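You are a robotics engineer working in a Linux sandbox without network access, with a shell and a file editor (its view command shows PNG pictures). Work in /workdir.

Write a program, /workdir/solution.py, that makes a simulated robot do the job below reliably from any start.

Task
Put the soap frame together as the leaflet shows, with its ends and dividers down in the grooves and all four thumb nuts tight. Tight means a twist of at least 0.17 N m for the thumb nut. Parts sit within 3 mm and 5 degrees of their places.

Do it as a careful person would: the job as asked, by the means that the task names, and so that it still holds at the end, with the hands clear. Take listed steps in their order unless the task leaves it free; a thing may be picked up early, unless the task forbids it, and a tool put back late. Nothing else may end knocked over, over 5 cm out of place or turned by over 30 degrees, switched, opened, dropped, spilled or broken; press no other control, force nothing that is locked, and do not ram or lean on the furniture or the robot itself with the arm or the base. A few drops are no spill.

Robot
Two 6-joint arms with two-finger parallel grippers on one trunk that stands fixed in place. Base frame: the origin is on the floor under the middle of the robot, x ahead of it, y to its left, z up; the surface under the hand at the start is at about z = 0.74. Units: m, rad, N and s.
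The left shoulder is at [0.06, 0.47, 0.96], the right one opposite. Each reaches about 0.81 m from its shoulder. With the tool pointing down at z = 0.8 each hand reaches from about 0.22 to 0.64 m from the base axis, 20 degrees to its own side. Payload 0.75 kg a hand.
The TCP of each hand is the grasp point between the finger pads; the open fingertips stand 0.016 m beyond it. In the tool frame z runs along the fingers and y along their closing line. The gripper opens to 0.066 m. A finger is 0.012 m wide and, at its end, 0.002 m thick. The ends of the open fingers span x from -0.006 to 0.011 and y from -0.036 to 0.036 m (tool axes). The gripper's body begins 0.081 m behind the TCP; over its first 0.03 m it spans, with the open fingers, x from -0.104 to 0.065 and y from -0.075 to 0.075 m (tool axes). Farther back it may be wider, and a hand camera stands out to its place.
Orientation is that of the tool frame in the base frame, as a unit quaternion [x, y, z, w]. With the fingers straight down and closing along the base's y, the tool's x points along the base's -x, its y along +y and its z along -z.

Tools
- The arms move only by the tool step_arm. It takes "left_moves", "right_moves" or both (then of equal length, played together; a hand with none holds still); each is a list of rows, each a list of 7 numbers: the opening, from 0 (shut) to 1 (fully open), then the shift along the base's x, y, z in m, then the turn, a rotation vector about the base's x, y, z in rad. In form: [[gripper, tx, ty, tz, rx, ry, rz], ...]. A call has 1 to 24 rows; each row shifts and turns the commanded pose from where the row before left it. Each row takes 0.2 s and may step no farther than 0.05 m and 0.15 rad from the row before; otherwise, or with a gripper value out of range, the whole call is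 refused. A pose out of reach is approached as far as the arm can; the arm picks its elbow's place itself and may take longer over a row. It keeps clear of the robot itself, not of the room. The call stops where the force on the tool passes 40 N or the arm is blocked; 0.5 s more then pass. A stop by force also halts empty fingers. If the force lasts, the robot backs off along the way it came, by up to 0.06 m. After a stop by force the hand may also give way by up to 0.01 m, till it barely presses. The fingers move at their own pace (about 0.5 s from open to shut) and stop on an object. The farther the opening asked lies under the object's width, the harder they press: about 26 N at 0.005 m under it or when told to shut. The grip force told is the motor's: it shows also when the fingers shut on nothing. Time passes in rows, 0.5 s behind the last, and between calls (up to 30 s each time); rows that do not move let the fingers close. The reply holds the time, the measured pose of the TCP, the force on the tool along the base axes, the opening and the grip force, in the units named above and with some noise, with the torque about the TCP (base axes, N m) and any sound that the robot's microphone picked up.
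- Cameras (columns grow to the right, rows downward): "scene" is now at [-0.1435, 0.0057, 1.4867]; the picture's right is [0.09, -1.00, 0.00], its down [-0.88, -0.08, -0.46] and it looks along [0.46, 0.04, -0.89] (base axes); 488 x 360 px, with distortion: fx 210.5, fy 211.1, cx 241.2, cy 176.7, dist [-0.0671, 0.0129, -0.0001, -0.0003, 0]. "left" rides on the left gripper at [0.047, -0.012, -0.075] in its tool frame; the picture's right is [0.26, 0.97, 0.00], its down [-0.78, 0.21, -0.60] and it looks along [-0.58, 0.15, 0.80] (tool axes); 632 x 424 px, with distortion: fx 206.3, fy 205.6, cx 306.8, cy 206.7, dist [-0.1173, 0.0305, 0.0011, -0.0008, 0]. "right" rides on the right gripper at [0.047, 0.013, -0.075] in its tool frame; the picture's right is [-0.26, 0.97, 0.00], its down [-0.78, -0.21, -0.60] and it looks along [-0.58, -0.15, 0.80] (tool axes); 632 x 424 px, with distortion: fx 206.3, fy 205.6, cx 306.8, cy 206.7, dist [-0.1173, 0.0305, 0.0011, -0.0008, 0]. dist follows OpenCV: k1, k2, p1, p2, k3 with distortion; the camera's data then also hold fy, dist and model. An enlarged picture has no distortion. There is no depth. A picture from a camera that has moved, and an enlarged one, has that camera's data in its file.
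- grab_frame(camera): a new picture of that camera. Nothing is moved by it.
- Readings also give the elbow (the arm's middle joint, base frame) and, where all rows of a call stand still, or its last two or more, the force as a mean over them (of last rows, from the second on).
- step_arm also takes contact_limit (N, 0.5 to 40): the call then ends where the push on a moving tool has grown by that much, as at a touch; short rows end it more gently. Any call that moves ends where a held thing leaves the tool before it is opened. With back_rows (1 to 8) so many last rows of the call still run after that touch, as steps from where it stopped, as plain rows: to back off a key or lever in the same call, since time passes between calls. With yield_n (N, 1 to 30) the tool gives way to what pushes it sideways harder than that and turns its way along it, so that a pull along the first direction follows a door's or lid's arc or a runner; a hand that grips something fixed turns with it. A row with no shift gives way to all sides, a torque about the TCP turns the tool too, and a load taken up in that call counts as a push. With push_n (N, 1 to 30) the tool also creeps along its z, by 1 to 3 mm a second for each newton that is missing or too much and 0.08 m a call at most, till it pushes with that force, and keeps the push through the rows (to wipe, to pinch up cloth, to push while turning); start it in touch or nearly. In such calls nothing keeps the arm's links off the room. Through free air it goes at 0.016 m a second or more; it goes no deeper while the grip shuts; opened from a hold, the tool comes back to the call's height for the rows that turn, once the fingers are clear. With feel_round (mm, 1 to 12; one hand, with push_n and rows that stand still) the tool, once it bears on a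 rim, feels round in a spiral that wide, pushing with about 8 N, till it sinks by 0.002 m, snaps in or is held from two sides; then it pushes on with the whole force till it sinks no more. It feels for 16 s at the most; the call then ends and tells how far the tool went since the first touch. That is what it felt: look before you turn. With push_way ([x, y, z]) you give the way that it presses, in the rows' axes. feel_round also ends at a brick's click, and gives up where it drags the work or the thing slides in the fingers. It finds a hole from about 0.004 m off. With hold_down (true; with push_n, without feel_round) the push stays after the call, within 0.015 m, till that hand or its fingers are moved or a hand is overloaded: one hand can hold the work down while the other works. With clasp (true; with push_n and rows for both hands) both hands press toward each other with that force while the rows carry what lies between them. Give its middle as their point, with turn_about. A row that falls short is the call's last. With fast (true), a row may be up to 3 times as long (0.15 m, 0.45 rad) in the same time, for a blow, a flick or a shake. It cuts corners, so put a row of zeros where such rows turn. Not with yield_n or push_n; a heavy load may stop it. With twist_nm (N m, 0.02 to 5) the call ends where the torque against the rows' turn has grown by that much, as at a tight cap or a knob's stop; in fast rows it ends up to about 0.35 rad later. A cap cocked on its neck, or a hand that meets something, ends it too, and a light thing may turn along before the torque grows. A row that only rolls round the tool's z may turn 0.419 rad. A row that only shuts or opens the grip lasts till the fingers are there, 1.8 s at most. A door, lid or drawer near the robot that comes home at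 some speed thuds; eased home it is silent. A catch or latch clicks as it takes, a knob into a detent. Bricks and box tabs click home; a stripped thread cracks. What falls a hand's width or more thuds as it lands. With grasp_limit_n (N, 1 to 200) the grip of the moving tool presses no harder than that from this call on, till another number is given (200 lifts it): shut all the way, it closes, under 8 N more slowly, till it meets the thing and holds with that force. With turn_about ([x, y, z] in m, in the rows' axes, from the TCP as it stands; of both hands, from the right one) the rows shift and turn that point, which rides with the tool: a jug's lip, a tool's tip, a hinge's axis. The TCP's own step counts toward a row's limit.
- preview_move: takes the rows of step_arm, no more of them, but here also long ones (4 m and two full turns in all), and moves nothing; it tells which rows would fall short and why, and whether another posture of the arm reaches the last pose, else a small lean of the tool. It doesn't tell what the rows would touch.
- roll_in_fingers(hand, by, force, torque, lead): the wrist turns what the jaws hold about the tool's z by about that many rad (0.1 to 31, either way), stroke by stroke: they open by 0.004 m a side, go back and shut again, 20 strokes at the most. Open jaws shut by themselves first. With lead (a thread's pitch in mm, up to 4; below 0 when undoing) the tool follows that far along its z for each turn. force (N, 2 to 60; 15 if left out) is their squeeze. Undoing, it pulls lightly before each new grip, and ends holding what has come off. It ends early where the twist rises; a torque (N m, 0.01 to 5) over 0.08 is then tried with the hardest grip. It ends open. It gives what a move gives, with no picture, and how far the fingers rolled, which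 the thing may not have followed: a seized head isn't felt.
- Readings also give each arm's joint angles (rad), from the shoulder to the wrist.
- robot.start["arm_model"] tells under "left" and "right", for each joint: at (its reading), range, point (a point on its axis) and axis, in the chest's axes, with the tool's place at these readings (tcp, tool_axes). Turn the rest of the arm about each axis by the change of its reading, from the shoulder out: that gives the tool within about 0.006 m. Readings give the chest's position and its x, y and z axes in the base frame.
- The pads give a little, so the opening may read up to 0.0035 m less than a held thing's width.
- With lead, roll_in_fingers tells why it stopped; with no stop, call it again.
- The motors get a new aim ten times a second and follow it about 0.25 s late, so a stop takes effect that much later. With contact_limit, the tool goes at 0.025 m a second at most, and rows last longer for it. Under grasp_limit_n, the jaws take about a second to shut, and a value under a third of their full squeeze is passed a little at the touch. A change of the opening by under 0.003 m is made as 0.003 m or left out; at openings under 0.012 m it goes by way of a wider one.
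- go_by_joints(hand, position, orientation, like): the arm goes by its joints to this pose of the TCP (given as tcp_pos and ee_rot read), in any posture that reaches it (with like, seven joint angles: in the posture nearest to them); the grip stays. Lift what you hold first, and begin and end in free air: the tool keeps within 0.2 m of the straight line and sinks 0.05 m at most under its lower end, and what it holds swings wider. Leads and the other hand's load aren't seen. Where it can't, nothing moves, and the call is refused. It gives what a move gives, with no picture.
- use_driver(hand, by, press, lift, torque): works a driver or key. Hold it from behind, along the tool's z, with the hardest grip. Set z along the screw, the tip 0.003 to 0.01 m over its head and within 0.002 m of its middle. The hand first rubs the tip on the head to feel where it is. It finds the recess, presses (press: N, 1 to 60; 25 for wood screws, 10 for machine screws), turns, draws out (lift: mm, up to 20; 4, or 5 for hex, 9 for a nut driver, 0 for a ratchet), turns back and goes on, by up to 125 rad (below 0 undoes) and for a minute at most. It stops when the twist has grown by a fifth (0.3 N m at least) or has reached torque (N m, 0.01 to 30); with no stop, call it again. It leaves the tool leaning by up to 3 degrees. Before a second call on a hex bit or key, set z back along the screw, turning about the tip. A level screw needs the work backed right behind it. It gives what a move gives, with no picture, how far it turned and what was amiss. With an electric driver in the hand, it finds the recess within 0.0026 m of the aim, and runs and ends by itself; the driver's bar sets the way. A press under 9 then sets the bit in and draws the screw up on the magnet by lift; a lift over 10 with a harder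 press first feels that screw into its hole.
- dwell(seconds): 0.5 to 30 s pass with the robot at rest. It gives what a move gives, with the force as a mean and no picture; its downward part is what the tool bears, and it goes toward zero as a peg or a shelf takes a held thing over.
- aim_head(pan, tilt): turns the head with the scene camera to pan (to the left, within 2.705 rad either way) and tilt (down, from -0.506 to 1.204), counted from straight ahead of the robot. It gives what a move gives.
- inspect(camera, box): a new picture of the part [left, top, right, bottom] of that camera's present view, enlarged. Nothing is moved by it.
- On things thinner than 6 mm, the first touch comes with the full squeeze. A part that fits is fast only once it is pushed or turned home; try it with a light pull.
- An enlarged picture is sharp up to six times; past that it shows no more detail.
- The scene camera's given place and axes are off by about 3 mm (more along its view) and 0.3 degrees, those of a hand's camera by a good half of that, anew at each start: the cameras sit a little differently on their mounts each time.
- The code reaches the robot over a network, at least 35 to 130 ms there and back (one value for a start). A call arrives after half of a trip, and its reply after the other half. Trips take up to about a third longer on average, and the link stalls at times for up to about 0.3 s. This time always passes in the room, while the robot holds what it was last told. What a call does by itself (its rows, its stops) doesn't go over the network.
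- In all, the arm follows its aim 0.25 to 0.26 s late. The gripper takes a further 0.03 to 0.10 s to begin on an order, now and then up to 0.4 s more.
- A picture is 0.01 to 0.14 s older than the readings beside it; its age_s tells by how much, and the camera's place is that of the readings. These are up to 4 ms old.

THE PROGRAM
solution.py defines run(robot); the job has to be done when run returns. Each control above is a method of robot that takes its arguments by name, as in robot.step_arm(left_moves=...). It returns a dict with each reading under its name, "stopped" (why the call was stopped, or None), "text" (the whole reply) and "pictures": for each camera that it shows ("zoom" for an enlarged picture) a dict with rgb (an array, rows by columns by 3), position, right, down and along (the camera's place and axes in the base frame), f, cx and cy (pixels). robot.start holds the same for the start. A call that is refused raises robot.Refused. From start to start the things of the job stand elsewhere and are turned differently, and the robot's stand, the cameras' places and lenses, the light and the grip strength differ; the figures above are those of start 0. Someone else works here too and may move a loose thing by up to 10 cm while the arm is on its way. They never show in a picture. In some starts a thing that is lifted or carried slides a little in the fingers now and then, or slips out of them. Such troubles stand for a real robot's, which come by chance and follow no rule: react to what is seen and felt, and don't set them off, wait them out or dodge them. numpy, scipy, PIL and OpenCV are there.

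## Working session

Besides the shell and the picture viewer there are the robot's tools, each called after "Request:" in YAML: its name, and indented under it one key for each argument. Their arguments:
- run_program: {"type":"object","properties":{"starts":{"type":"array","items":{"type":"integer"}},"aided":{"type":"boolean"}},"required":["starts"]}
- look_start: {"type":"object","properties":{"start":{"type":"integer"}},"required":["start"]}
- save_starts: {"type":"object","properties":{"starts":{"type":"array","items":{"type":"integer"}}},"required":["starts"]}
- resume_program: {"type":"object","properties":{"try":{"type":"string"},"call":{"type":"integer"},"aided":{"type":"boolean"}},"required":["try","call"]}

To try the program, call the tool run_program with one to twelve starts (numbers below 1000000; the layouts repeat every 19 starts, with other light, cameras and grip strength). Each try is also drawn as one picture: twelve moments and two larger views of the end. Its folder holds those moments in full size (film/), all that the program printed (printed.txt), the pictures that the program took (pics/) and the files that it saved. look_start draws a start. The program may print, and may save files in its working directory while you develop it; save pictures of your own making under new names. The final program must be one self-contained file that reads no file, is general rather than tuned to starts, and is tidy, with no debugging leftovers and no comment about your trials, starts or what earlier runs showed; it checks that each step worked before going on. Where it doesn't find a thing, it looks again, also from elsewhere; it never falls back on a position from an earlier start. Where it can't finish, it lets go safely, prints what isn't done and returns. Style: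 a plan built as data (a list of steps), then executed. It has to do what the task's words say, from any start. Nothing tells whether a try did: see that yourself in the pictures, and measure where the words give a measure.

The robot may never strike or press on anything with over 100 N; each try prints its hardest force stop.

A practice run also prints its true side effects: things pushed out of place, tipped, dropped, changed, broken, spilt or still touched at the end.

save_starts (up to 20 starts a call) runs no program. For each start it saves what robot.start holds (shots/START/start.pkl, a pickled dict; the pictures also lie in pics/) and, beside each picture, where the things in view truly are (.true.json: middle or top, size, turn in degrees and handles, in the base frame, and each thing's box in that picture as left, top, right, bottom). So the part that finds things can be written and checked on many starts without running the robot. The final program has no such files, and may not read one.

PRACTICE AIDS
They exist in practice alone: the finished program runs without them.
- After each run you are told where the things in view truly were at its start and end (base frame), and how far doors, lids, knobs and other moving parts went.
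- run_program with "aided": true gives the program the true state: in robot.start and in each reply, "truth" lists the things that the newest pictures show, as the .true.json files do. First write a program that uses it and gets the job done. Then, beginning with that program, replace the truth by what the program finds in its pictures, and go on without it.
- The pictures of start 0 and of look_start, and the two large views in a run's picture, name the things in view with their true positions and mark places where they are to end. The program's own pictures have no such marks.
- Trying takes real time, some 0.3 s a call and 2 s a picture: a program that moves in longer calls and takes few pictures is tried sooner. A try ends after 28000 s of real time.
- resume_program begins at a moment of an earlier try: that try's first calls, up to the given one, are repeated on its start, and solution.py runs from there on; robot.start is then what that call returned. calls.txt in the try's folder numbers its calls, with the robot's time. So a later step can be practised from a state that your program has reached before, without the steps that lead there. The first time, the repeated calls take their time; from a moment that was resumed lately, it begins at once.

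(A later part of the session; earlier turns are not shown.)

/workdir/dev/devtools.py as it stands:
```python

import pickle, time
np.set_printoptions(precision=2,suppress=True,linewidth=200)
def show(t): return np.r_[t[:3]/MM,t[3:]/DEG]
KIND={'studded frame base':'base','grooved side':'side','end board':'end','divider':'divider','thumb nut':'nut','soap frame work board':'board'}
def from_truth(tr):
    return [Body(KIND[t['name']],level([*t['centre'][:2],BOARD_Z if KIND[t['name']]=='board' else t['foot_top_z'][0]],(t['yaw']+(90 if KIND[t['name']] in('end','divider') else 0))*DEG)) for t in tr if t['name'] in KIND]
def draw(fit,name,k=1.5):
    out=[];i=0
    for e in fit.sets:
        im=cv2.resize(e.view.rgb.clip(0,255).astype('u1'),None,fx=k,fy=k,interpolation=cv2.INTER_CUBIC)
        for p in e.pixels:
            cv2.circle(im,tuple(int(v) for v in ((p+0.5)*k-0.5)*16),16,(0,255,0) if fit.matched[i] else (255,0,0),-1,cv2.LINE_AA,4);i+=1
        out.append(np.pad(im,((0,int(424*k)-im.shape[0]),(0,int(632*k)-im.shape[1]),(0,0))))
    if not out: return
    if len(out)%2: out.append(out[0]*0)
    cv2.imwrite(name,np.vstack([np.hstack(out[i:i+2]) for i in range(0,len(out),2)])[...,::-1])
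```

View /workdir/pics/m.png

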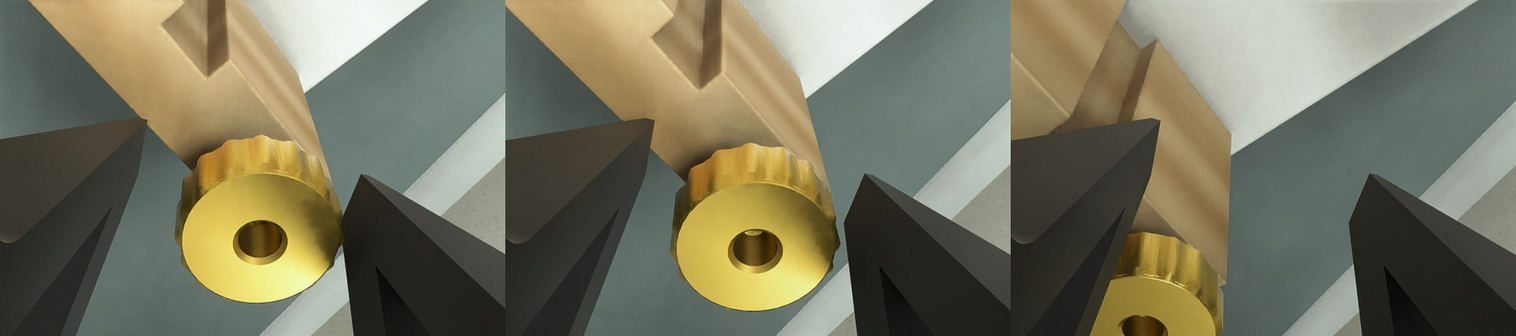

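```bash
cd /workdir && ls -la . src dev runs && cat build.sh && cat src/a_geom.py src/b_kit.py
```

```text
.:
total 92
drwxr-xr-x  9 agent agent  4096 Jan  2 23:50 .
drwxr-xr-x 22 root  root   4096 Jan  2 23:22 ..
drwxr-xr-x  2 agent agent  4096 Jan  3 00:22 __pycache__
-rwxr-xr-x  1 agent agent   143 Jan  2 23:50 build.sh
drwxr-xr-x  2 agent agent  4096 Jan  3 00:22 dev
-rw-r--r--  1 agent agent   574 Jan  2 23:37 mont.py
drwxr-xr-x  2 agent agent  4096 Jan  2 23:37 pics
drwxr-xr-x 23 agent agent  4096 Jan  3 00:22 runs
drwxr-xr-x 22 agent agent  4096 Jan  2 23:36 shots
-rw-r--r--  1 agent agent 41034 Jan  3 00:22 solution.py
drwxr-xr-x  2 agent agent  4096 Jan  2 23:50 src
drwxr-xr-x  3 agent agent  4096 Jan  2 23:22 start0
-rw-r--r--  1 agent agent   848 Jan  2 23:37 tab.py

dev:
total 132
drwxr-xr-x 2 agent agent  4096 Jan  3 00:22 .
drwxr-xr-x 9 agent agent  4096 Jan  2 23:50 ..
-rw-r--r-- 1 agent agent  2286 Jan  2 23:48 B0.pkl
-rw-r--r-- 1 agent agent  1097 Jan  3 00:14 devtools.py
-rw-r--r-- 1 agent agent 18556 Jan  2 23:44 hv.pkl
-rw-r--r-- 1 agent agent  1256 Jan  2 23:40 kin0.py
-rw-r--r-- 1 agent agent  1384 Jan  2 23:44 lib.py
-rw-r--r-- 1 agent agent  1296 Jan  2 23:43 rect0.py
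-rw-r--r-- 1 agent agent   749 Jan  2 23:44 t1.py
-rw-r--r-- 1 agent agent   831 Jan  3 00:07 t10.py
-rw-r--r-- 1 agent agent  1569 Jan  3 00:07 t11.py
-rw-r--r-- 1 agent agent  2613 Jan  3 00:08 t12.py
-rw-r--r-- 1 agent agent   912 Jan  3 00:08 t13.py
-rw-r--r-- 1 agent agent  1171 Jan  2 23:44 t2.py
-rw-r--r-- 1 agent agent  2202 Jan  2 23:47 t3.py
-rw-r--r-- 1 agent agent  1216 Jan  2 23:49 t4.py
-rw-r--r-- 1 agent agent  1227 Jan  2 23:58 t5.py
-rw-r--r-- 1 agent agent  1707 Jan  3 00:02 t6.py
-rw-r--r-- 1 agent agent   673 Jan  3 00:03 t7.py
-rw-r--r-- 1 agent agent  2543 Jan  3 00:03 t8.py
-rw-r--r-- 1 agent agent   730 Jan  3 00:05 t9.py
-rw-r--r-- 1 agent agent  2937 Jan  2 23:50 x1.py
-rw-r--r-- 1 agent agent  1116 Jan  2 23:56 x2.py
-rw-r--r-- 1 agent agent  1227 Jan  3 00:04 x3.py
-rw-r--r-- 1 agent agent  1037 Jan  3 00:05 x4.py
-rw-r--r-- 1 agent agent  5498 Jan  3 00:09 x5.py
-rw-r--r-- 1 agent agent  1965 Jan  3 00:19 x6.py
-rw-r--r-- 1 agent agent  1676 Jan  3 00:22 x7.py

runs:
total 92
drwxr-xr-x 23 agent agent 4096 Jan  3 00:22 .
drwxr-xr-x  9 agent agent 4096 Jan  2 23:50 ..
drwxr-xr-x  3 agent agent 4096 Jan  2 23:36 002_start1
drwxr-xr-x  4 agent agent 4096 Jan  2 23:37 003_start0
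drwxr-xr-x  4 agent agent 4096 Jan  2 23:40 004_start0
drwxr-xr-x  4 agent agent 4096 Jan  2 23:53 005_start0
drwxr-xr-x  4 agent agent 4096 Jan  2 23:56 006_start0
drwxr-xr-x  4 agent agent 4096 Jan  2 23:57 007_start0
drwxr-xr-x  4 agent agent 4096 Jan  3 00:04 008_start0
drwxr-xr-x  4 agent agent 4096 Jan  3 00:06 009_start0
drwxr-xr-x  4 agent agent 4096 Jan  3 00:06 009_start1
drwxr-xr-x  4 agent agent 4096 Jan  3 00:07 009_start2
drwxr-xr-x  4 agent agent 4096 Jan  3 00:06 009_start3
drwxr-xr-x  4 agent agent 4096 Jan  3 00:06 009_start4
drwxr-xr-x  4 agent agent 4096 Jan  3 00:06 009_start5
drwxr-xr-x  4 agent agent 4096 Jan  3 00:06 009_start6
drwxr-xr-x  4 agent agent 4096 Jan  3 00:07 009_start7
drwxr-xr-x  4 agent agent 4096 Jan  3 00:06 009_start8
drwxr-xr-x  4 agent agent 4096 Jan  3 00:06 009_start9
drwxr-xr-x  4 agent agent 4096 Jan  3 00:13 010_start0
drwxr-xr-x  4 agent agent 4096 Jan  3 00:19 011_start0
drwxr-xr-x  4 agent agent 4096 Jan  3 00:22 012_start0
drwxr-xr-x  4 agent agent 4096 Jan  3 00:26 013_start0

src:
total 52
drwxr-xr-x 2 agent agent  4096 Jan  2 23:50 .
drwxr-xr-x 9 agent agent  4096 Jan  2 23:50 ..
-rw-r--r-- 1 agent agent  2064 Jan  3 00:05 a_geom.py
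-rw-r--r-- 1 agent agent 11993 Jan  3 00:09 b_kit.py
-rw-r--r-- 1 agent agent 10293 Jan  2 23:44 c_vision.py
-rw-r--r-- 1 agent agent 12123 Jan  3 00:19 e_arm.py
-rw-r--r-- 1 agent agent  1788 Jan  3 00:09 f_link.py
#!/bin/bash
# usage: build.sh [extra file]
cd /workdir; cat src/[a-y]_*.py dev/devtools.py $1 > solution.py; python3 -m py_compile solution.py
"""Assemble the soap frame: two sides, two ends, three dividers, four thumb nuts.

The arms are soft and their readings are some degrees off, so every part and both
hands are located by fitting edge models of the kit to the camera pictures.  The
job itself is the list PLAN at the end of this file.
"""
import functools
import itertools

import cv2
import numpy as np
from scipy.spatial import ConvexHull
from scipy.spatial.transform import Rotation

# ---------------------------------------------------------------- rigid motions

MM = 0.001
DEG = np.pi / 180
X, Y, Z = np.eye(3)
norm = np.linalg.norm


def unit(v):
    return v / norm(v, axis=-1, keepdims=True)


def wrap(angle, period=2 * np.pi):
    return (angle + period / 2) % period - period / 2


def rot(vector):
    return cv2.Rodrigues(np.asarray(vector, float))[0]


def rotvec(matrix):
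    return Rotation.from_matrix(matrix).as_rotvec()


def pose(position=(0, 0, 0), rotation=None):
    t = np.eye(4)
    t[:3, 3] = position
    if rotation is not None:
        t[:3, :3] = rotation
    return t


def level(position, yaw):
    return pose(position, rot(Z * yaw))


def yaw_of(t):
    return np.arctan2(t[1, 0], t[0, 0])


def lean_of(t):
    return np.arccos(np.clip(abs(t[2, 2]), 0, 1))


def inv(t):
    return pose(-t[:3, :3].T @ t[:3, 3], t[:3, :3].T)


def carry(t, points):
    return np.asarray(points, float) @ t[:3, :3].T + t[:3, 3]


def shifted(t, shift):
    return pose(shift) @ t


def nudged(t, step):
    """The pose moved by a shift and a turn that are given in its own axes."""
    return t @ pose(step[:3], rot(step[3:]))


def offset(a, b):
    """The step for which nudged(a, step) is b."""
    d = inv(a) @ b
    return np.r_[d[:3, 3], rotvec(d[:3, :3])]


def gap(a, b):
    """Shift and turn from pose a to pose b, in the base's axes."""
    return np.r_[b[:3, 3] - a[:3, 3], rotvec(b[:3, :3] @ a[:3, :3].T)]


def spread(shift, turn):
    """Six standard deviations, from millimetres and degrees."""
    return np.r_[np.ones(3) * shift * MM, np.ones(3) * turn * DEG]


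# ---------------------------------------------------------------- the kit

TABLE_Z = 0.740
BOARD = np.array([0.84, 0.34, 0.009])
BOARD_Z = TABLE_Z + BOARD[2]
BASE, BASE_ROUNDING = np.array([0.27, 0.13, 0.02]), 0.002
STUD_X, STUD_Y, STUD_R, STUD_TOP = 0.117, 0.044, 0.003, 0.093
SIDE_LENGTH, SIDE_THICK, WALL = 0.26, 0.018, 0.06
HOLE_R, GROOVE_DEPTH, GROOVE_PLAY = 0.0038, 0.005, 0.0016
PLATE_WIDTH = 0.078
THICK = {"side": SIDE_THICK, "end": 0.009, "divider": 0.004, "nut": 0.024}
GROOVES = {"end": (-0.094, 0.094), "divider": (-0.046, 0.0, 0.046)}
RACK = [(kind, 0.185 + 0.046 * i, -0.08) for i, kind in enumerate(["end"] * 2 + ["divider"] * 3)]
RAIL = np.array([0.006, 0.06, 0.014])
LEAFLET = np.array([0.42, 0.193, 0.265])
FULL_OPENING = 0.066
NUT_R, NUT_TOP, COLLAR_R, COLLAR_TOP, BORE_R = 0.012, 0.016, 0.006, 0.006, 0.0032

# Usual colour of each material: on faces that look up, and on the others.
COLOURS = {
    "table": ((185, 188, 185), (185, 188, 185)),
    "board": ((92, 106, 104), (75, 65, 48)),
    "white": ((215, 215, 210), (120, 121, 115)),
    "wood": ((208, 168, 115), (120, 92, 52)),
    "rail": ((130, 105, 72), (70, 56, 36)),
    "teal": ((58, 170, 162), (22, 85, 78)),
    "brass": ((200, 170, 70), (105, 85, 28)),
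    "steel": ((170, 170, 168), (135, 135, 132)),
    "hole": ((50, 35, 18), (50, 35, 18)),
    "finger": ((35, 35, 35), (35, 35, 35)),
    "robot": ((35, 35, 35), (35, 35, 35)),
}
MATERIALS = list(COLOURS)
PALETTE = np.array(list(COLOURS.values()), float).reshape(-1, 3)


class Shape:
    """Convex solids, which hide and colour things, and the edges to look for."""

    def __init__(self):
        self.solids, self.edges, self.rings, self.rods, self.fillets = [], [], [], [], []
        self.corners, self.wire = np.zeros((2, 0, 3))

    def solid(self, material, points):
        hull = ConvexHull(np.array(points, float))
        points, planes = hull.points[hull.vertices], np.unique(hull.equations.round(7), axis=0)
        middle = (points.min(0) + points.max(0)) / 2
        self.solids.append((planes, middle, norm(points - middle, axis=1).max(), MATERIALS.index(material)))
        self.corners = np.vstack([self.corners, points])
        self.low, self.high = self.corners.min(0), self.corners.max(0)
        self.middle, self.radius = (self.low + self.high) / 2, norm(self.high - self.low) / 2
        wire = [self.wire]
        for face, plane, neighbours in zip(hull.simplices, hull.equations, hull.neighbors):
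            for k in np.flatnonzero(hull.equations[neighbours, :3] @ plane[:3] < 0.999):
                a, b = hull.points[np.delete(face, k)]
                wire.append(np.linspace(a, b, min(int(norm(b - a) / 0.005) + 2, 50)))
        wire = np.vstack(wire)
        self.wire = wire[np.unique((wire / 0.002).round(), axis=0, return_index=True)[1]]
        return self

    def distance(self, points, most):
        """How near the points come, at least; `most` if they all stay farther off."""
        points = points[((points > self.low - most) & (points < self.high + most)).all(1)]
        for planes, *_ in self.solids if len(points) else ():
            most = min(most, (planes[:, :3] @ points.T + planes[:, 3:]).max(0).min())
        return most

    def box(self, material, low, high):
        return self.solid(material, list(itertools.product(*zip(low, high))))

    def outline(self, polygon, low, high):
        for a, b in zip(polygon, polygon[1:] + polygon[:1]):
            self.edges += [((*a, low), (*b, low)), ((*a, high), (*b, high)), ((*a, low), (*a, high))]
        return self

    def block(self, material, low, high):
        polygon = [(low[0], low[1]), (high[0], low[1]), (high[0], high[1]), (low[0], high[1])]
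        return self.box(material, low, high).outline(polygon, low[2], high[2])

    def rounded_block(self, material, low, high, radius):
        core = np.array(list(itertools.product(*zip(low + radius, high - radius))))
        fan = [rot(axis * k * np.pi / 6) @ np.roll(axis, 1) for axis in (X, Y, Z) for k in range(12)]
        for a, b in itertools.combinations(core, 2):
            if np.count_nonzero(a != b) == 1:
                self.fillets.append((a, b, radius, unit(np.sign(a - (low + high) / 2) * (a == b))))
        return self.solid(material, [corner + radius * way for corner in core for way in fan])

    def cylinder(self, material, x, y, radius, low, high, rings=(), flanks=True):
        angles = np.arange(24) * np.pi / 12
        self.solid(material, [(x + radius * np.cos(a), y + radius * np.sin(a), z)
                              for a in angles for z in (low, high)])
        self.rings += [(x, y, z, radius) for z in rings]
        if flanks:
            self.rods.append((x, y, low, high, radius))
        return self

    def samples(self, eye, pitch):
        """Points on the edges, `pitch` radians apart as seen from eye, and their tangents."""
        segments = list(self.edges)
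        for x, y, low, high, radius in self.rods:
            across = radius * unit(np.array([eye[1] - y, x - eye[0]]))
            for dx, dy in (across, -across):
                segments.append(((x + dx, y + dy, low), (x + dx, y + dy, high)))
        for a, b, radius, crease in self.fillets:
            grazing = unit(np.cross(b - a, eye - a))
            cosine = grazing @ crease
            out = radius * (grazing * np.sign(cosine) if abs(cosine) > 0.7 else crease)
            segments.append((a + out, b + out))
        points, tangents = [np.zeros((0, 3))], [np.zeros((0, 3))]
        for a, b in np.array(segments, float).reshape(-1, 2, 3):
            nearest = a + (b - a) * np.clip((eye - a) @ (b - a) / norm(b - a) ** 2, 0, 1)
            n = int(np.clip(norm(b - a) / norm(nearest - eye) / pitch + 0.7, 0, 300))
            points.append(a + np.outer((np.arange(n) + 0.5) / max(n, 1), b - a))
            tangents.append(np.tile(unit(b - a), (n, 1)))
        for x, y, z, radius in self.rings:
            n = int(np.clip(12 * radius / norm(eye - (x, y, z)) / pitch, 6, 48))
            angles = np.arange(n) * 2 * np.pi / n
            out = np.c_[np.cos(angles), np.sin(angles), np.zeros(n)]
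            points.append((x, y, z) + radius * out)
            tangents.append(np.cross(Z, out))
        return np.vstack(points), np.vstack(tangents)


def board_shape():
    shape = Shape().block("board", BOARD * (-0.5, -0.5, -1), BOARD * (0.5, 0.5, 0))
    for kind, x, y in RACK:
        for sign in (-1, 1):
            foot = np.array([x + sign * (THICK[kind] + GROOVE_PLAY + RAIL[0]) / 2, y, 0])
            shape.block("rail", foot - RAIL * (0.5, 0.5, 0), foot + RAIL * (0.5, 0.5, 1))
    return shape


def base_shape():
    shape = Shape().rounded_block("white", BASE * (-0.5, -0.5, 0), BASE * (0.5, 0.5, 1), BASE_ROUNDING)
    for x, y in itertools.product((-STUD_X, STUD_X), (-STUD_Y, STUD_Y)):
        shape.cylinder("steel", x, y, STUD_R, BASE[2], STUD_TOP)
    return shape


def side_shape():
    """Its length lies along x and its grooves open toward +y."""
    x, y = SIDE_LENGTH / 2, SIDE_THICK / 2
    floor = y - GROOVE_DEPTH
    cuts = sorted(middle + sign * (THICK[kind] + GROOVE_PLAY) / 2
                  for kind in GROOVES for middle in GROOVES[kind] for sign in (-1, 1))
    shape = Shape().box("wood", (-x, -y, 0), (x, floor, WALL))
    for a, b in np.reshape([-x, *cuts, x], (-1, 2)):
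        shape.box("wood", (a, floor, 0), (b, y, WALL))
    polygon = [(x, y), (x, -y), (-x, -y), (-x, y)]
    for a, b in np.reshape(cuts, (-1, 2)):
        polygon += [(a, y), (a, floor), (b, floor), (b, y)]
    for hole in (-STUD_X, STUD_X):
        shape.cylinder("hole", hole, 0, HOLE_R, -2e-5, WALL + 2e-5, rings=(0, WALL), flanks=False)
    return shape.outline(polygon, 0, WALL)


def plate_shape(kind, material):
    """Its width lies along x and its thickness along y."""
    x, y = PLATE_WIDTH / 2, THICK[kind] / 2
    return Shape().block(material, (-x, -y, 0), (x, y, WALL))


def nut_shape():
    shape = Shape().cylinder("brass", 0, 0, NUT_R, COLLAR_TOP, NUT_TOP, rings=(COLLAR_TOP, NUT_TOP))
    shape.cylinder("brass", 0, 0, COLLAR_R, 0, COLLAR_TOP, rings=(0,))
    return shape.cylinder("hole", 0, 0, BORE_R, -2e-5, NUT_TOP + 2e-5, rings=(0, NUT_TOP), flanks=False)


def leaflet_shape():
    """It stands like a roof, with its ridge along x."""
    x, y, z = LEAFLET * (0.5, 0.5, 1)
    return Shape().solid("robot", [(end, *point) for end in (-x, x) for point in ((-y, 0), (y, 0), (0, z))])


def trunk_shape():
    """The deck and the pedestals that the arms stand on."""
    shape = Shape().box("robot", (-0.2, -0.66, 0.79), (0.193, 0.66, 0.825))
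    for y in (-0.47, 0.47):
        shape.cylinder("robot", 0.06, y, 0.11, 0.82, 0.845).cylinder("robot", 0.06, y, 0.075, 0.82, 1.0)
    return shape


def finger_points(sections, width, sign):
    return [(x * MM, sign * (width / 2 + y * MM), z * MM) for z, xs, ys in sections for x in xs for y in ys]


def fingertip_shape():
    """The ends of the open fingers, with the edges that their own camera sees."""
    shape = Shape()
    for sign in (-1, 1):
        p = finger_points([FINGERTIP, (-6, (-8.6, 13.3), (1.7, 10.5))], FULL_OPENING, sign)
        shape.solid("finger", p).edges += [(p[4], p[0]), (p[0], p[2]), (p[2], p[3]), (p[3], p[7])]
    return shape


@functools.lru_cache(maxsize=None)
def gripper_shape(millimetres):
    """Fingers, rail, both cameras and wrist of a gripper at this opening, in the tool's axes."""
    shape = Shape()
    for sign, sections in itertools.product((-1, 1), FINGER):
        shape.solid("robot", finger_points(sections, millimetres * MM, sign))
    for low, high in GRIPPER_BOXES * MM:
        shape.box("robot", low, high)
    return shape


# In millimetres and the tool's axes; a finger's cross-section is its z, x span and y span.
FINGERTIP = (16, (-1.2, 8.8), (-0.2, 1.4))
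FINGER = [[FINGERTIP, (-45, (-22, 22), (4, 27))],
          [(-35, (-18, 22), (4, 24)), (-50, (-27, 31), (4, 27)), (-73, (-19, 22), (4, 27))]]
GRIPPER_BOXES = np.array([[(-25, -75, -101), (30, 75, -73)], [(30, -25, -94), (65, 25, -68)],
                          [(-113, -23, -137), (-20, 23, -93)], [(-36, -36, -225), (36, 36, -101)]])
SHAPES = {"board": board_shape(), "base": base_shape(), "side": side_shape(), "nut": nut_shape(),
          "end": plate_shape("end", "wood"), "divider": plate_shape("divider", "teal"),
          "leaflet": leaflet_shape(), "trunk": trunk_shape(), "fingertips": fingertip_shape(),
          "table": Shape().box("table", (0, -1, TABLE_Z - 0.2), (1.2, 1, TABLE_Z)),
          "limb": Shape().box("robot", (-0.03, -0.03, -0.03), (0.03, 0.03, 0.33))}


def clearance(shape, at, bodies, most=0.03):
    """The least gap between a shape at this pose and the bodies; `most` if it is wider."""
    middle, wire = carry(at, shape.middle), carry(at, shape.wire)
    for body in bodies:
        other, there = body.shape, body.pose
        if norm(carry(there, other.middle) - middle) < shape.radius + other.radius + most:
            most = other.distance(carry(inv(there), wire), most)
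            most = shape.distance(carry(inv(at) @ there, other.wire), most)
    return most


class Body:
    """Something with a pose, given in its parent's axes or else in the base frame."""

    def __init__(self, kind, local=None, parent=None):
        self.kind, self.shape, self.parent = kind, SHAPES.get(kind), parent
        self.local = np.eye(4) if local is None else local

    @property
    def pose(self):
        return self.local if self.parent is None else self.parent.pose @ self.local

    @pose.setter
    def pose(self, value):
        self.local = value if self.parent is None else inv(self.parent.pose) @ value

    @property
    def place(self):
        return self.pose[:3, 3]

    def attach(self, parent):
        now = self.pose
        self.parent = parent
        self.pose = now

    def rides_on(self, other):
        return self is other or (self.parent is not None and self.parent.rides_on(other))
```

```bash
cd /workdir && cat src/c_vision.py
```

```text
# ---------------------------------------------------------------- fitting models to pictures

def camera_pose(picture):
    axes = np.c_[picture["right"], picture["down"], picture["along"]]
    return pose(picture["position"], Rotation.from_matrix(axes).as_matrix())


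class View:
    """A picture and the camera (a Body) that took it."""

    def __init__(self, picture, camera):
        self.camera = camera
        self.rgb = np.asarray(picture["rgb"], np.float32)
        self.size = np.array(self.rgb.shape[1::-1])
        self.focal = np.array([picture["f"], picture.get("fy", picture["f"])])
        self.centre = np.array([picture["cx"], picture["cy"]])
        self.dist = np.array(picture.get("dist", np.zeros(5)), float)

    def project(self, points):
        p = carry(inv(self.camera.pose), points)
        x, y = np.moveaxis(p[..., :2] / np.maximum(p[..., 2:], 1e-4), -1, 0)
        k1, k2, p1, p2, k3 = self.dist
        r2 = x * x + y * y
        gain = 1 + r2 * (k1 + r2 * (k2 + r2 * k3))
        bent = np.stack([x * gain + 2 * p1 * x * y + p2 * (r2 + 2 * x * x),
                         y * gain + 2 * p2 * x * y + p1 * (r2 + 2 * y * y)], -1)
        return bent * self.focal + self.centre

    def rays(self, pixels):
        flat = (np.asarray(pixels, float).reshape(-1, 1, 2) - self.centre) / self.focal
        if self.dist.any():
            stop = (cv2.TERM_CRITERIA_COUNT, 20, 0)
            flat = cv2.undistortPointsIter(flat, np.eye(3), self.dist, None, None, stop)
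        return unit(np.c_[flat[:, 0], np.ones(len(flat))]) @ self.camera.pose[:3, :3].T

    def on_plane(self, pixels, z):
        rays, eye = self.rays(pixels), self.camera.place
        return eye + rays * ((z - eye[2]) / np.minimum(rays[:, 2:], -1e-3))

    def shows(self, pixels, border=3):
        return ((pixels > border) & (pixels < self.size - 1 - border)).all(-1)

    def colours(self, pixels):
        """Colours at an array of rows by columns of pixel positions."""
        return cv2.remap(self.rgb, pixels.astype(np.float32), None, cv2.INTER_LINEAR,
                         borderMode=cv2.BORDER_REPLICATE)


def cast(eye, rays, bodies):
    """Distance to what each ray meets first, and that surface's row in PALETTE."""
    depth, label = np.full(len(rays), 9.0), np.zeros(len(rays), int)
    for body in bodies:
        at = body.pose
        start, ways = carry(inv(at), eye), rays @ at[:3, :3]
        for planes, middle, radius, material in body.shape.solids:
            to = middle - start
            near = np.flatnonzero(to @ to - (ways @ to) ** 2 < radius ** 2)
            if not len(near):
                continue
            slope = ways[near] @ planes[:, :3].T + 1e-12
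            t = -(planes[:, :3] @ start + planes[:, 3]) / slope
            entries = np.where(slope < 0, t, -9.0)
            entry = entries.max(1)
            hit = (entry > 0) & (entry < np.where(slope > 0, t, 9.0).min(1)) & (entry < depth[near])
            upward = planes[entries[hit].argmax(1), :3] @ at[2, :3] > 0.7
            depth[near[hit]] = entry[hit]
            label[near[hit]] = 2 * material + ~upward
    return depth, label


def contrast_filters():
    """For each pair of surfaces, the colour weights that read 1 on a step between them."""
    filters = np.zeros((len(PALETTE), len(PALETTE), 3))
    for (i, a), (j, b) in itertools.permutations(enumerate(PALETTE), 2):
        scatter = 0.03 * (np.outer(a, a) + np.outer(b, b)) + 400 * np.eye(3)
        weights = np.linalg.solve(scatter, b - a)
        if weights @ (b - a) > 0.7:
            filters[i, j] = weights / (weights @ (b - a))
    return filters


FILTERS = contrast_filters()
ROBOT = MATERIALS.index("robot")


class Edges:
    """The visible edge points of some bodies in one view, and steps in colour near them."""

    def __init__(self, view, bodies, scenery, pitch):
        self.view, self.bodies = view, bodies
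        eye = view.camera.place
        points, tangents, owner = [], [], []
        for i, body in enumerate(bodies):
            at = body.pose
            p, t = body.shape.samples(carry(inv(at), eye), pitch / view.focal[0] * (1 + (body.kind == "board")))
            points.append(carry(at, p))
            tangents.append(t @ at[:3, :3].T)
            owner.append(np.full(len(p), i))
        self.points, self.owner = np.vstack(points), np.concatenate(owner)
        self.pixels = view.project(self.points)
        along = view.project(self.points + 1e-5 * np.vstack(tangents)) - self.pixels + 1e-12
        self.normals = unit(along)[:, ::-1] * (1, -1)
        self.filters = np.zeros_like(self.points)
        self.keep(view.shows(self.pixels))
        if not len(self.points):
            return
        rays = view.rays([self.pixels + k * self.normals for k in (-1.2, 0, 1.2)])
        depth, label = (a.reshape(3, -1) for a in cast(eye, rays, scenery))
        self.filters = FILTERS[label[0], label[2]]
        unhidden = depth[1] > norm(self.points - eye, axis=1) - 1.5 * MM
        self.keep(unhidden & self.filters.any(1) & (label // 2 != ROBOT).all(0))

    def keep(self, chosen):
        for name in ("points", "owner", "pixels", "normals", "filters"):
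            setattr(self, name, getattr(self, name)[chosen])

    def jacobian(self, frames):
        """How far each point goes across its edge, in pixels, when the frames are nudged."""
        slopes = [self.view.project(self.points + 1e-5 * axis) - self.pixels for axis in (X, Y, Z)]
        pull = np.einsum("anp,np->na", slopes, self.normals) / 1e-5
        blocks = []
        for frame in frames:
            sign = np.array([int(b.rides_on(frame)) for b in self.bodies]) - self.view.camera.rides_on(frame)
            at = frame.pose
            lever = np.cross(self.points - at[:3, 3], pull)
            blocks.append(sign[self.owner, None] * np.c_[pull @ at[:3, :3], lever @ at[:3, :3]])
        return np.hstack(blocks)

    def search(self, reach, count=4):
        """Offsets and weights of the best few steps within `reach` pixels of each point."""
        half = int(reach.max()) + 3
        steps = np.arange(-half, half + 1)
        line = self.pixels[:, None] + steps[:, None] * self.normals[:, None]
        along = self.normals[:, None, ::-1] * (1, -1)
        profile = sum(self.view.colours(line + k * along) for k in (-1, 0, 1)) / 3
        change = profile[:, 2:] - profile[:, :-2]
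        response = np.einsum("nsc,nc->ns", change, self.filters)
        response = cv2.GaussianBlur(response, (5, 1), 0.8)
        before, here, after = response[:, :-2], response[:, 1:-1], response[:, 2:]
        at = steps[2:-2] + 0.5 * (after - before) / np.maximum(2 * here - before - after, 1e-6)
        peak = (here > before) & (here >= after) & (abs(at) <= reach[:, None])
        strength = np.where(peak, np.clip((here - 0.05) / 0.25, 0, 1) + 0.01 * here * (here > 0.05), 0)
        best = np.argsort(-strength, axis=1)[:, :count]
        return np.take_along_axis(at * peak, best, 1), np.take_along_axis(strength, best, 1)


def best_step(jac, offsets, weights, home, starts, span):
    """The step, in standard deviations, that lays most points on steps in colour."""
    n = jac.shape[1]
    x = span * np.random.default_rng(0).normal(size=(starts, n)) * (np.arange(starts) > 0)[:, None]
    width = span * norm(jac, axis=1)
    for share in ((0.5, 0.35, 0.25, 0.17, 0.11, 0.07, 0.04, 0.02) if starts > 1 else ()) + (0, 0, 0, 0):
        var = (share * width) ** 2 + 1.0
        miss = offsets - (x @ jac.T)[:, :, None]
        p = weights * np.exp(-0.5 * miss ** 2 / var[:, None])
        total = p.sum(2)
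        trust = 0.3 * total / (total + 0.1) / var
        aim = (p * offsets).sum(2) / (total + 1e-12)
        weighted = trust[:, None, :] * jac.T
        info = weighted @ jac + np.eye(n)
        x = np.linalg.solve(info, weighted @ aim[:, :, None] + home[:, None])[:, :, 0]
    best = np.argmax(0.3 * np.log(total + 0.1).sum(1) - 0.5 * ((x - home) ** 2).sum(1))
    return x[best], info[best]


class Fit:
    """Moves the frames in `loose`, each within its standard deviations, till the edges of
    `bodies` lie on those in the views.  All of `scenery` may hide them."""

    def __init__(self, views, bodies, scenery, loose, wide=True):
        frames = list(loose)
        scale = np.concatenate([loose[f] for f in frames]) + 1e-9
        self.before = {f: f.local for f in frames}
        self.tally = {body: np.zeros(2) for body in bodies}
        self.doubt = dict(loose)
        self.sets = []
        rounds = [(1.0, 16, 12), (0.25, 6, 9)] if wide else [(1.0, 2, 9)]
        for share, starts, pitch in rounds + [(0, 1, 7)]:
            sets = [e for e in (Edges(v, bodies, scenery, pitch) for v in views) if len(e.points)]
            if not sets:
                return
            jacs = [e.jacobian(frames) * scale for e in sets]
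            found = [e.search(np.clip(2.5 * share * norm(j, axis=1), 0, 90) + 3) for e, j in zip(sets, jacs)]
            jac, (offsets, weights) = np.vstack(jacs), map(np.vstack, zip(*found))
            home = np.concatenate([offset(f.local, self.before[f]) for f in frames])
            home = np.where(scale > 1e-8, home / scale, 0)
            step, info = best_step(jac, offsets, weights, home, starts, share)
            for frame, part in zip(frames, (step * scale).reshape(-1, 6)):
                frame.local = nudged(frame.local, part)
        matched = ((abs(offsets - (jac @ step)[:, None]) < 1.5) & (weights > 0.1)).any(1)
        owner = np.concatenate([e.owner for e in sets])
        for i, body in enumerate(bodies):
            self.tally[body] = np.array([matched[owner == i].sum(), (owner == i).sum()])
        self.doubt = dict(zip(frames, (np.sqrt(np.diag(np.linalg.inv(info))) * scale).reshape(-1, 6)))
        self.sets, self.matched, self.last = sets, matched, (jac, offsets, weights, step)  # DEV

    def matches(self, *bodies):
        return sum(self.tally[b][0] for b in bodies or self.tally)

    def share(self, *bodies):
        """The part of these bodies' visible edges that the pictures bear out."""
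        return self.matches(*bodies) / max(sum(self.tally[b][1] for b in bodies or self.tally), 1)

    def undo(self):
        for frame, local in self.before.items():
            frame.local = local
```

```bash
cd /workdir && cat src/e_arm.py src/f_link.py
```

```text
# ---------------------------------------------------------------- the arms

JOINTS = [0, 1, 3, 4, 5, 6]
DOWN = np.diag([-1.0, 1.0, -1.0])


def angle_about(axis, a, b):
    """The turn about the axis that takes direction a toward direction b."""
    return np.arctan2(axis @ np.cross(a, b), a @ b - (a @ axis) * (b @ axis))


class Chain:
    """Kinematics of one arm: waist, shoulder, elbow and a wrist whose three axes meet."""

    def __init__(self, start, name):
        model = start["arm_model"][name]
        chest = pose(start["chest position"], Rotation.from_matrix(np.transpose(start["chest axes"])).as_matrix())
        self.zero = np.array(model["at"])[JOINTS]
        self.limits = np.array(model["range"])[JOINTS]
        self.points = carry(chest, model["point"])[JOINTS]
        self.axes = unit(np.array(model["axis"])[JOINTS]) @ chest[:3, :3].T
        self.tool = chest @ pose(model["tcp"], Rotation.from_matrix(np.transpose(model["tool_axes"])).as_matrix())
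        self.shoulder, self.elbow, self.wrist = self.points[[1, 2, 4]]
        self.wrist_in_tool = carry(inv(self.tool), self.wrist)
        self.upper, self.fore = norm(self.elbow - self.shoulder), norm(self.wrist - self.elbow)

    def links(self, q):
        moved = [np.eye(4)]
        for axis, point, turn in zip(self.axes, self.points, q - self.zero):
            r = rot(axis * turn)
            moved.append(moved[-1] @ pose(point - r @ point, r))
        return moved[1:]

    def forward(self, q):
        return self.links(q)[-1] @ self.tool

    def spare(self, tool):
        """How much farther the wrist could get from the shoulder at this tool pose."""
        return self.upper + self.fore - norm(carry(tool, self.wrist_in_tool) - self.shoulder)

    def inverse(self, tool):
        a = self.axes
        to = carry(tool, self.wrist_in_tool) - self.shoulder
        waist = angle_about(a[0], self.wrist - self.shoulder, to)
        cosine = (to @ to - self.upper ** 2 - self.fore ** 2) / (2 * self.upper * self.fore)
        bend = angle_about(a[2], self.elbow - self.shoulder, self.wrist - self.elbow)
        elbow = np.copysign(np.arccos(np.clip(cosine, -1, 1)), bend) - bend
        bent = self.elbow + rot(a[2] * elbow) @ (self.wrist - self.elbow) - self.shoulder
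        shoulder = angle_about(a[1], bent, rot(-a[0] * waist) @ to)
        rest = (rot(a[0] * waist) @ rot(a[1] * shoulder) @ rot(a[2] * elbow)).T @ tool[:3, :3] @ self.tool[:3, :3].T
        forearm, fingers = a[3] * np.sign(a[3] @ (self.wrist - self.elbow)), self.tool[:3, 2]
        bend = angle_about(a[4], forearm, fingers)
        pitch = np.copysign(np.arccos(np.clip(forearm @ rest @ fingers, -1, 1)), bend) - bend
        twist = angle_about(a[3], rot(a[4] * pitch) @ fingers, rest @ fingers)
        rest = (rot(a[3] * twist) @ rot(a[4] * pitch)).T @ rest
        roll = angle_about(a[5], self.tool[:3, 0], rest @ self.tool[:3, 0])
        return wrap(self.zero + (waist, shoulder, elbow, twist, pitch, roll))

    def reaches(self, tool, spare=0.012):
        if not spare < self.spare(tool) < 0.45:
            return False
        q = self.inverse(tool)
        return q[4] > 0.25 and ((q > self.limits[:, 0] + 0.15) & (q < self.limits[:, 1] - 0.15)).all()

    def effect(self, q, point):
        """Shift of a point of the tool, and its turn, for each radian of each joint."""
        links = self.links(q)
        point = carry(links[-1] @ self.tool, point)
        axes = np.array([link[:3, :3] @ axis for link, axis in zip(links, self.axes)])
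        levers = [point - carry(link, on_axis) for link, on_axis in zip(links, self.points)]
        return np.c_[np.cross(axes, levers), axes].T

    def bones(self, q):
        """Where shoulder, elbow and wrist are."""
        links = self.links(q)
        return self.shoulder, carry(links[1], self.elbow), carry(links[2], self.wrist)

    def trail(self, q):
        """Command less angle of each joint, as it is drawn down (row 0) or up (row 1)."""
        shoulder, elbow, wrist = self.bones(q)
        weight = carry(self.forward(q), (0, 0, -0.14))
        reach, fore = (weight - (shoulder, elbow))[:, :2] @ unit((wrist - shoulder)[:2])
        sag = np.array([0, -43 * reach, -35 * fore, 0, 4, 0])
        friction = np.array([2.0, 29 * reach, 22 * fore, 2.8, 3.5, 1.5])
        return np.array([sag - friction, sag + friction]) / 1000


class Hand(Body):
    """One arm.  Its pose is where the tool truly is: the reading plus the error last seen.

    Weight and friction make each joint trail its command.  A joint that is to move is led by
    that much, as learned on the way; one that is to rest is commanded to the middle of its play.
    """

    def __init__(self, link, name):
        super().__init__("hand")
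        self.link, self.name = link, name
        start = link.robot.start
        self.chain = Chain(start, name)
        self.error, self.learned = np.zeros(6), np.zeros((2, 6))
        self.limbs = [Body("limb"), Body("limb")]
        self.take_reading(start)
        self.opening = self.width
        self.rejoin()
        self.eye = Eye(link, name, Body("camera", inv(self.read) @ camera_pose(start["pictures"][name]), self))
        self.held = None

    def heading(self, tool):
        to = carry(tool, self.chain.wrist_in_tool) - self.chain.shoulder
        return rot(Z * np.arctan2(to[1], to[0]))

    def with_error(self, tool, sign):
        shift, turn = sign * self.error.reshape(2, 3) @ self.heading(tool).T
        return pose(tool[:3, 3] + shift, rot(turn) @ tool[:3, :3])

    def reading_at(self, tool):
        """What the motors would read with the tool truly at this pose."""
        guess = self.with_error(tool, -1)
        return guess @ inv(self.with_error(guess, 1)) @ tool

    def pose_at(self, q):
        return self.with_error(self.chain.forward(q), 1)

    def joints_at(self, tool):
        return self.chain.inverse(self.reading_at(tool))

    def reaches(self, tool, spare=0.012):
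        return self.chain.reaches(self.with_error(tool, -1), spare)

    def learn_error(self):
        self.error = (gap(self.read, self.pose).reshape(2, 3) @ self.heading(self.read)).ravel()

    def take_reading(self, reply):
        self.read = pose(reply[self.name + "_tcp_pos"], Rotation.from_quat(reply[self.name + "_ee_rot"]).as_matrix())
        self.q = self.chain.inverse(self.read)
        self.pose = self.with_error(self.read, 1)
        self.width = reply[self.name + "_width"]
        self.shape = gripper_shape(round(self.width / MM))
        bones = self.chain.bones(self.q)
        for limb, a, b in zip(self.limbs, bones, bones[1:]):
            across, along = self.heading(self.read)[:, 1], unit(b - a)
            limb.pose = pose(a, np.c_[np.cross(across, along), across, along])

    def rejoin(self):
        """Takes up the command again after the robot has moved it by itself."""
        self.aim = self.chain.forward(self.q + self.trail(self.q).mean(0))

    def trail(self, q):
        return self.chain.trail(q) + self.learned

    def send(self, aims, turn_per_row=0.145, **options):
        rows = []
        for aim in aims:
            step, self.aim = gap(self.aim, aim), aim
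            n = int(max(norm(step[:3]) / 0.048, norm(step[3:]) / turn_per_row)) + 1
            rows += [[float(v) for v in (np.clip(self.opening / FULL_OPENING, 0, 1), *step / n)]] * n
        for first in range(0, len(rows), 24):
            reply = self.link.call("step_arm", **{self.name + "_moves": rows[first:first + 24]}, **options)
            if reply["stopped"]:
                self.rejoin()
                raise Setback(f"the {self.name} arm was stopped: {reply['stopped']}")

    def follow(self, path, free=True, rest=0, **options):
        """Draws the joints along the path; `free` says that nothing will be touched."""
        anchor, way, aims = self.q, np.zeros(6), []
        far = abs(path[-1] - self.q)[:3].max() > 0.15
        if far:
            self.learned[:] = 0.5 * (self.learned + self.learned.mean(0))
        for q in path:
            going = abs(q - anchor) > 0.0004
            way, anchor = np.where(going, np.sign(q - anchor), way), np.where(going, q, anchor)
            down, up = self.trail(q)
            aims.append(self.chain.forward(q + (up + down) / 2 + way * (up - down) / 2))
        self.send(aims + aims[-1:] * rest, **options)
        self.link.note("follow", self.name, path[-1], way, self.q, self.learned, free)  # DEV
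        if free:
            short = np.clip(path[-1] - self.q, -0.04, 0.04) * abs(way)
            gain = np.where(abs(short) > 0.006, 0.85, 0.5)
            self.learned += gain * short * np.where([way < 0, way > 0], 1, 0.8 if far else 0.3)
            self.learned[0] = np.minimum(self.learned[0], self.learned[1] + np.ptp(self.chain.trail(self.q), axis=0))

    def line(self, q, goal, pace):
        """Joint angles along the straight line from q to the goal, `pace` metres apart."""
        here = self.chain.forward(q)
        step = gap(here, self.reading_at(goal))
        n = int(max(norm(step[:3]) / pace, norm(step[3:]) / (4 * pace))) + 1
        return [self.chain.inverse(pose(here[:3, 3] + t * step[:3], rot(t * step[3:]) @ here[:3, :3]))
                for t in np.arange(1, n + 1) / n]

    def swing(self, q, goal):
        """Joint angles from q to the goal with all joints turning evenly, eased at both ends."""
        turn = self.joints_at(goal) - q
        poses = [self.chain.forward(q + t * turn) for t in np.linspace(0, 1, 5)]
        steps = np.array([gap(a, b) for a, b in zip(poses, poses[1:])])
        n = int(4 * max(norm(steps[:, :3], axis=1).max() / 0.04, norm(steps[:, 3:], axis=1).max() / 0.135)) + 1
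        return [q + t * turn for t in (*(np.arange(n) + 0.5) / n, 1)]

    def move(self, goal, pace=0.02, **options):
        self.follow(self.line(self.q, goal, pace), **options)

    def settle(self, goal, slack, point=(0, 0, 0), tries=8, sinking=False):
        """Creeps on till the tool's `point` is within `slack` (base axes) of where the goal has
        it, or with `sinking` will be so once the shoulder alone has lowered it that far."""
        tip = pose(point)
        for attempt in range(tries + 1):
            miss = gap(self.pose @ tip, goal @ tip) / slack
            effect = self.chain.effect(self.q, point) / slack[:, None]
            if sinking:
                lowering = np.eye(6) - np.outer(effect[:, 1] / effect[2, 1], np.eye(6)[2])
                miss, effect = lowering @ miss, lowering @ effect
                effect[2] = self.chain.effect(self.q, point)[2] / slack[2]
            if abs(miss).max() < 1 + 0.1 * attempt:
                return True
            if attempt < tries:
                self.follow([self.q + easiest_step(effect, miss)])
        return False

    def sink(self, depth, point=(0, 0, 0), free=False):
        """Lowers the tool by the shoulder alone, which leaves its aim undisturbed."""
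        turn = -depth / self.chain.effect(self.q, point)[2, 1] * np.eye(6)[1]
        self.follow([self.q + turn / 2, self.q + turn], free=free)

    def roll(self, angle, per_row=0.41, **options):
        """Turns the tool about its own z, which is the way to tighten a nut."""
        turns = np.linspace(0, angle, int(abs(angle) / per_row) + 2)[1:]
        self.send([self.aim @ level((0, 0, 0), turn) for turn in turns], per_row, **options)

    def grip(self, opening, **options):
        self.opening = opening
        self.send([self.aim], **options)

    def relax(self):
        """Stops pressing on whatever the tool touches."""
        self.follow([self.q], free=False)


def easiest_step(effect, miss):
    """The joint step that best removes the miss; each joint that moves adds some scatter."""
    options = []
    for chosen in itertools.product((0, 1), repeat=6):
        used = effect * chosen
        step = np.linalg.solve(used.T @ used + 100 * np.eye(6), used.T @ miss) * chosen
        options.append((norm(effect @ step - miss) ** 2 + (0.0006 * norm(used)) ** 2 + 1e6 * (not any(chosen)), step))
    return min(options, key=lambda option: option[0])[1]


class Setback(Exception):
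    """A step did not go as it should."""


class Link:
    """The robot's calls, with both hands kept up to date from the replies."""

    def __init__(self, robot):
        self.robot = robot
        self.log = []  # DEV
        self.n = 0  # DEV
        self.hands = [Hand(self, name) for name in ("left", "right")]

    def note(self, *what):  # DEV
        self.log.append((self.n, *[np.copy(w) if isinstance(w, np.ndarray) else w for w in what]))  # DEV

    def call(self, name, **arguments):
        reply = getattr(self.robot, name)(**arguments)
        self.n += 1  # DEV
        self.last = reply  # DEV
        self.note("call", name, arguments, {k: v for k, v in reply.items() if k != "pictures"})  # DEV
        if "left_tcp_pos" in reply:
            for hand in self.hands:
                hand.take_reading(reply)
        return reply


class Eye:
    """One of the cameras."""

    def __init__(self, link, name, camera):
        self.link, self.name, self.camera = link, name, camera
        self.lens = View(link.robot.start["pictures"][name], camera)

    def wide(self):
        return View(self.link.call("grab_frame", camera=self.name)["pictures"][self.name], self.camera)

    def zoom(self, points, most=6.5):
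        """An enlarged view that holds the points."""
        size = self.lens.size
        pixels = np.clip(self.lens.project(np.reshape(points, (-1, 3))), 0, size)
        half = size / 2 * np.clip(1.1 * (np.ptp(pixels, axis=0) / size).max(), 1 / most, 0.6)
        middle = np.clip((pixels.min(0) + pixels.max(0)) / 2, half, size - half)
        box = [int(round(v)) for v in (*(middle - half), *(middle + half))]
        return View(self.link.call("inspect", camera=self.name, box=box)["pictures"]["zoom"], self.camera)
```

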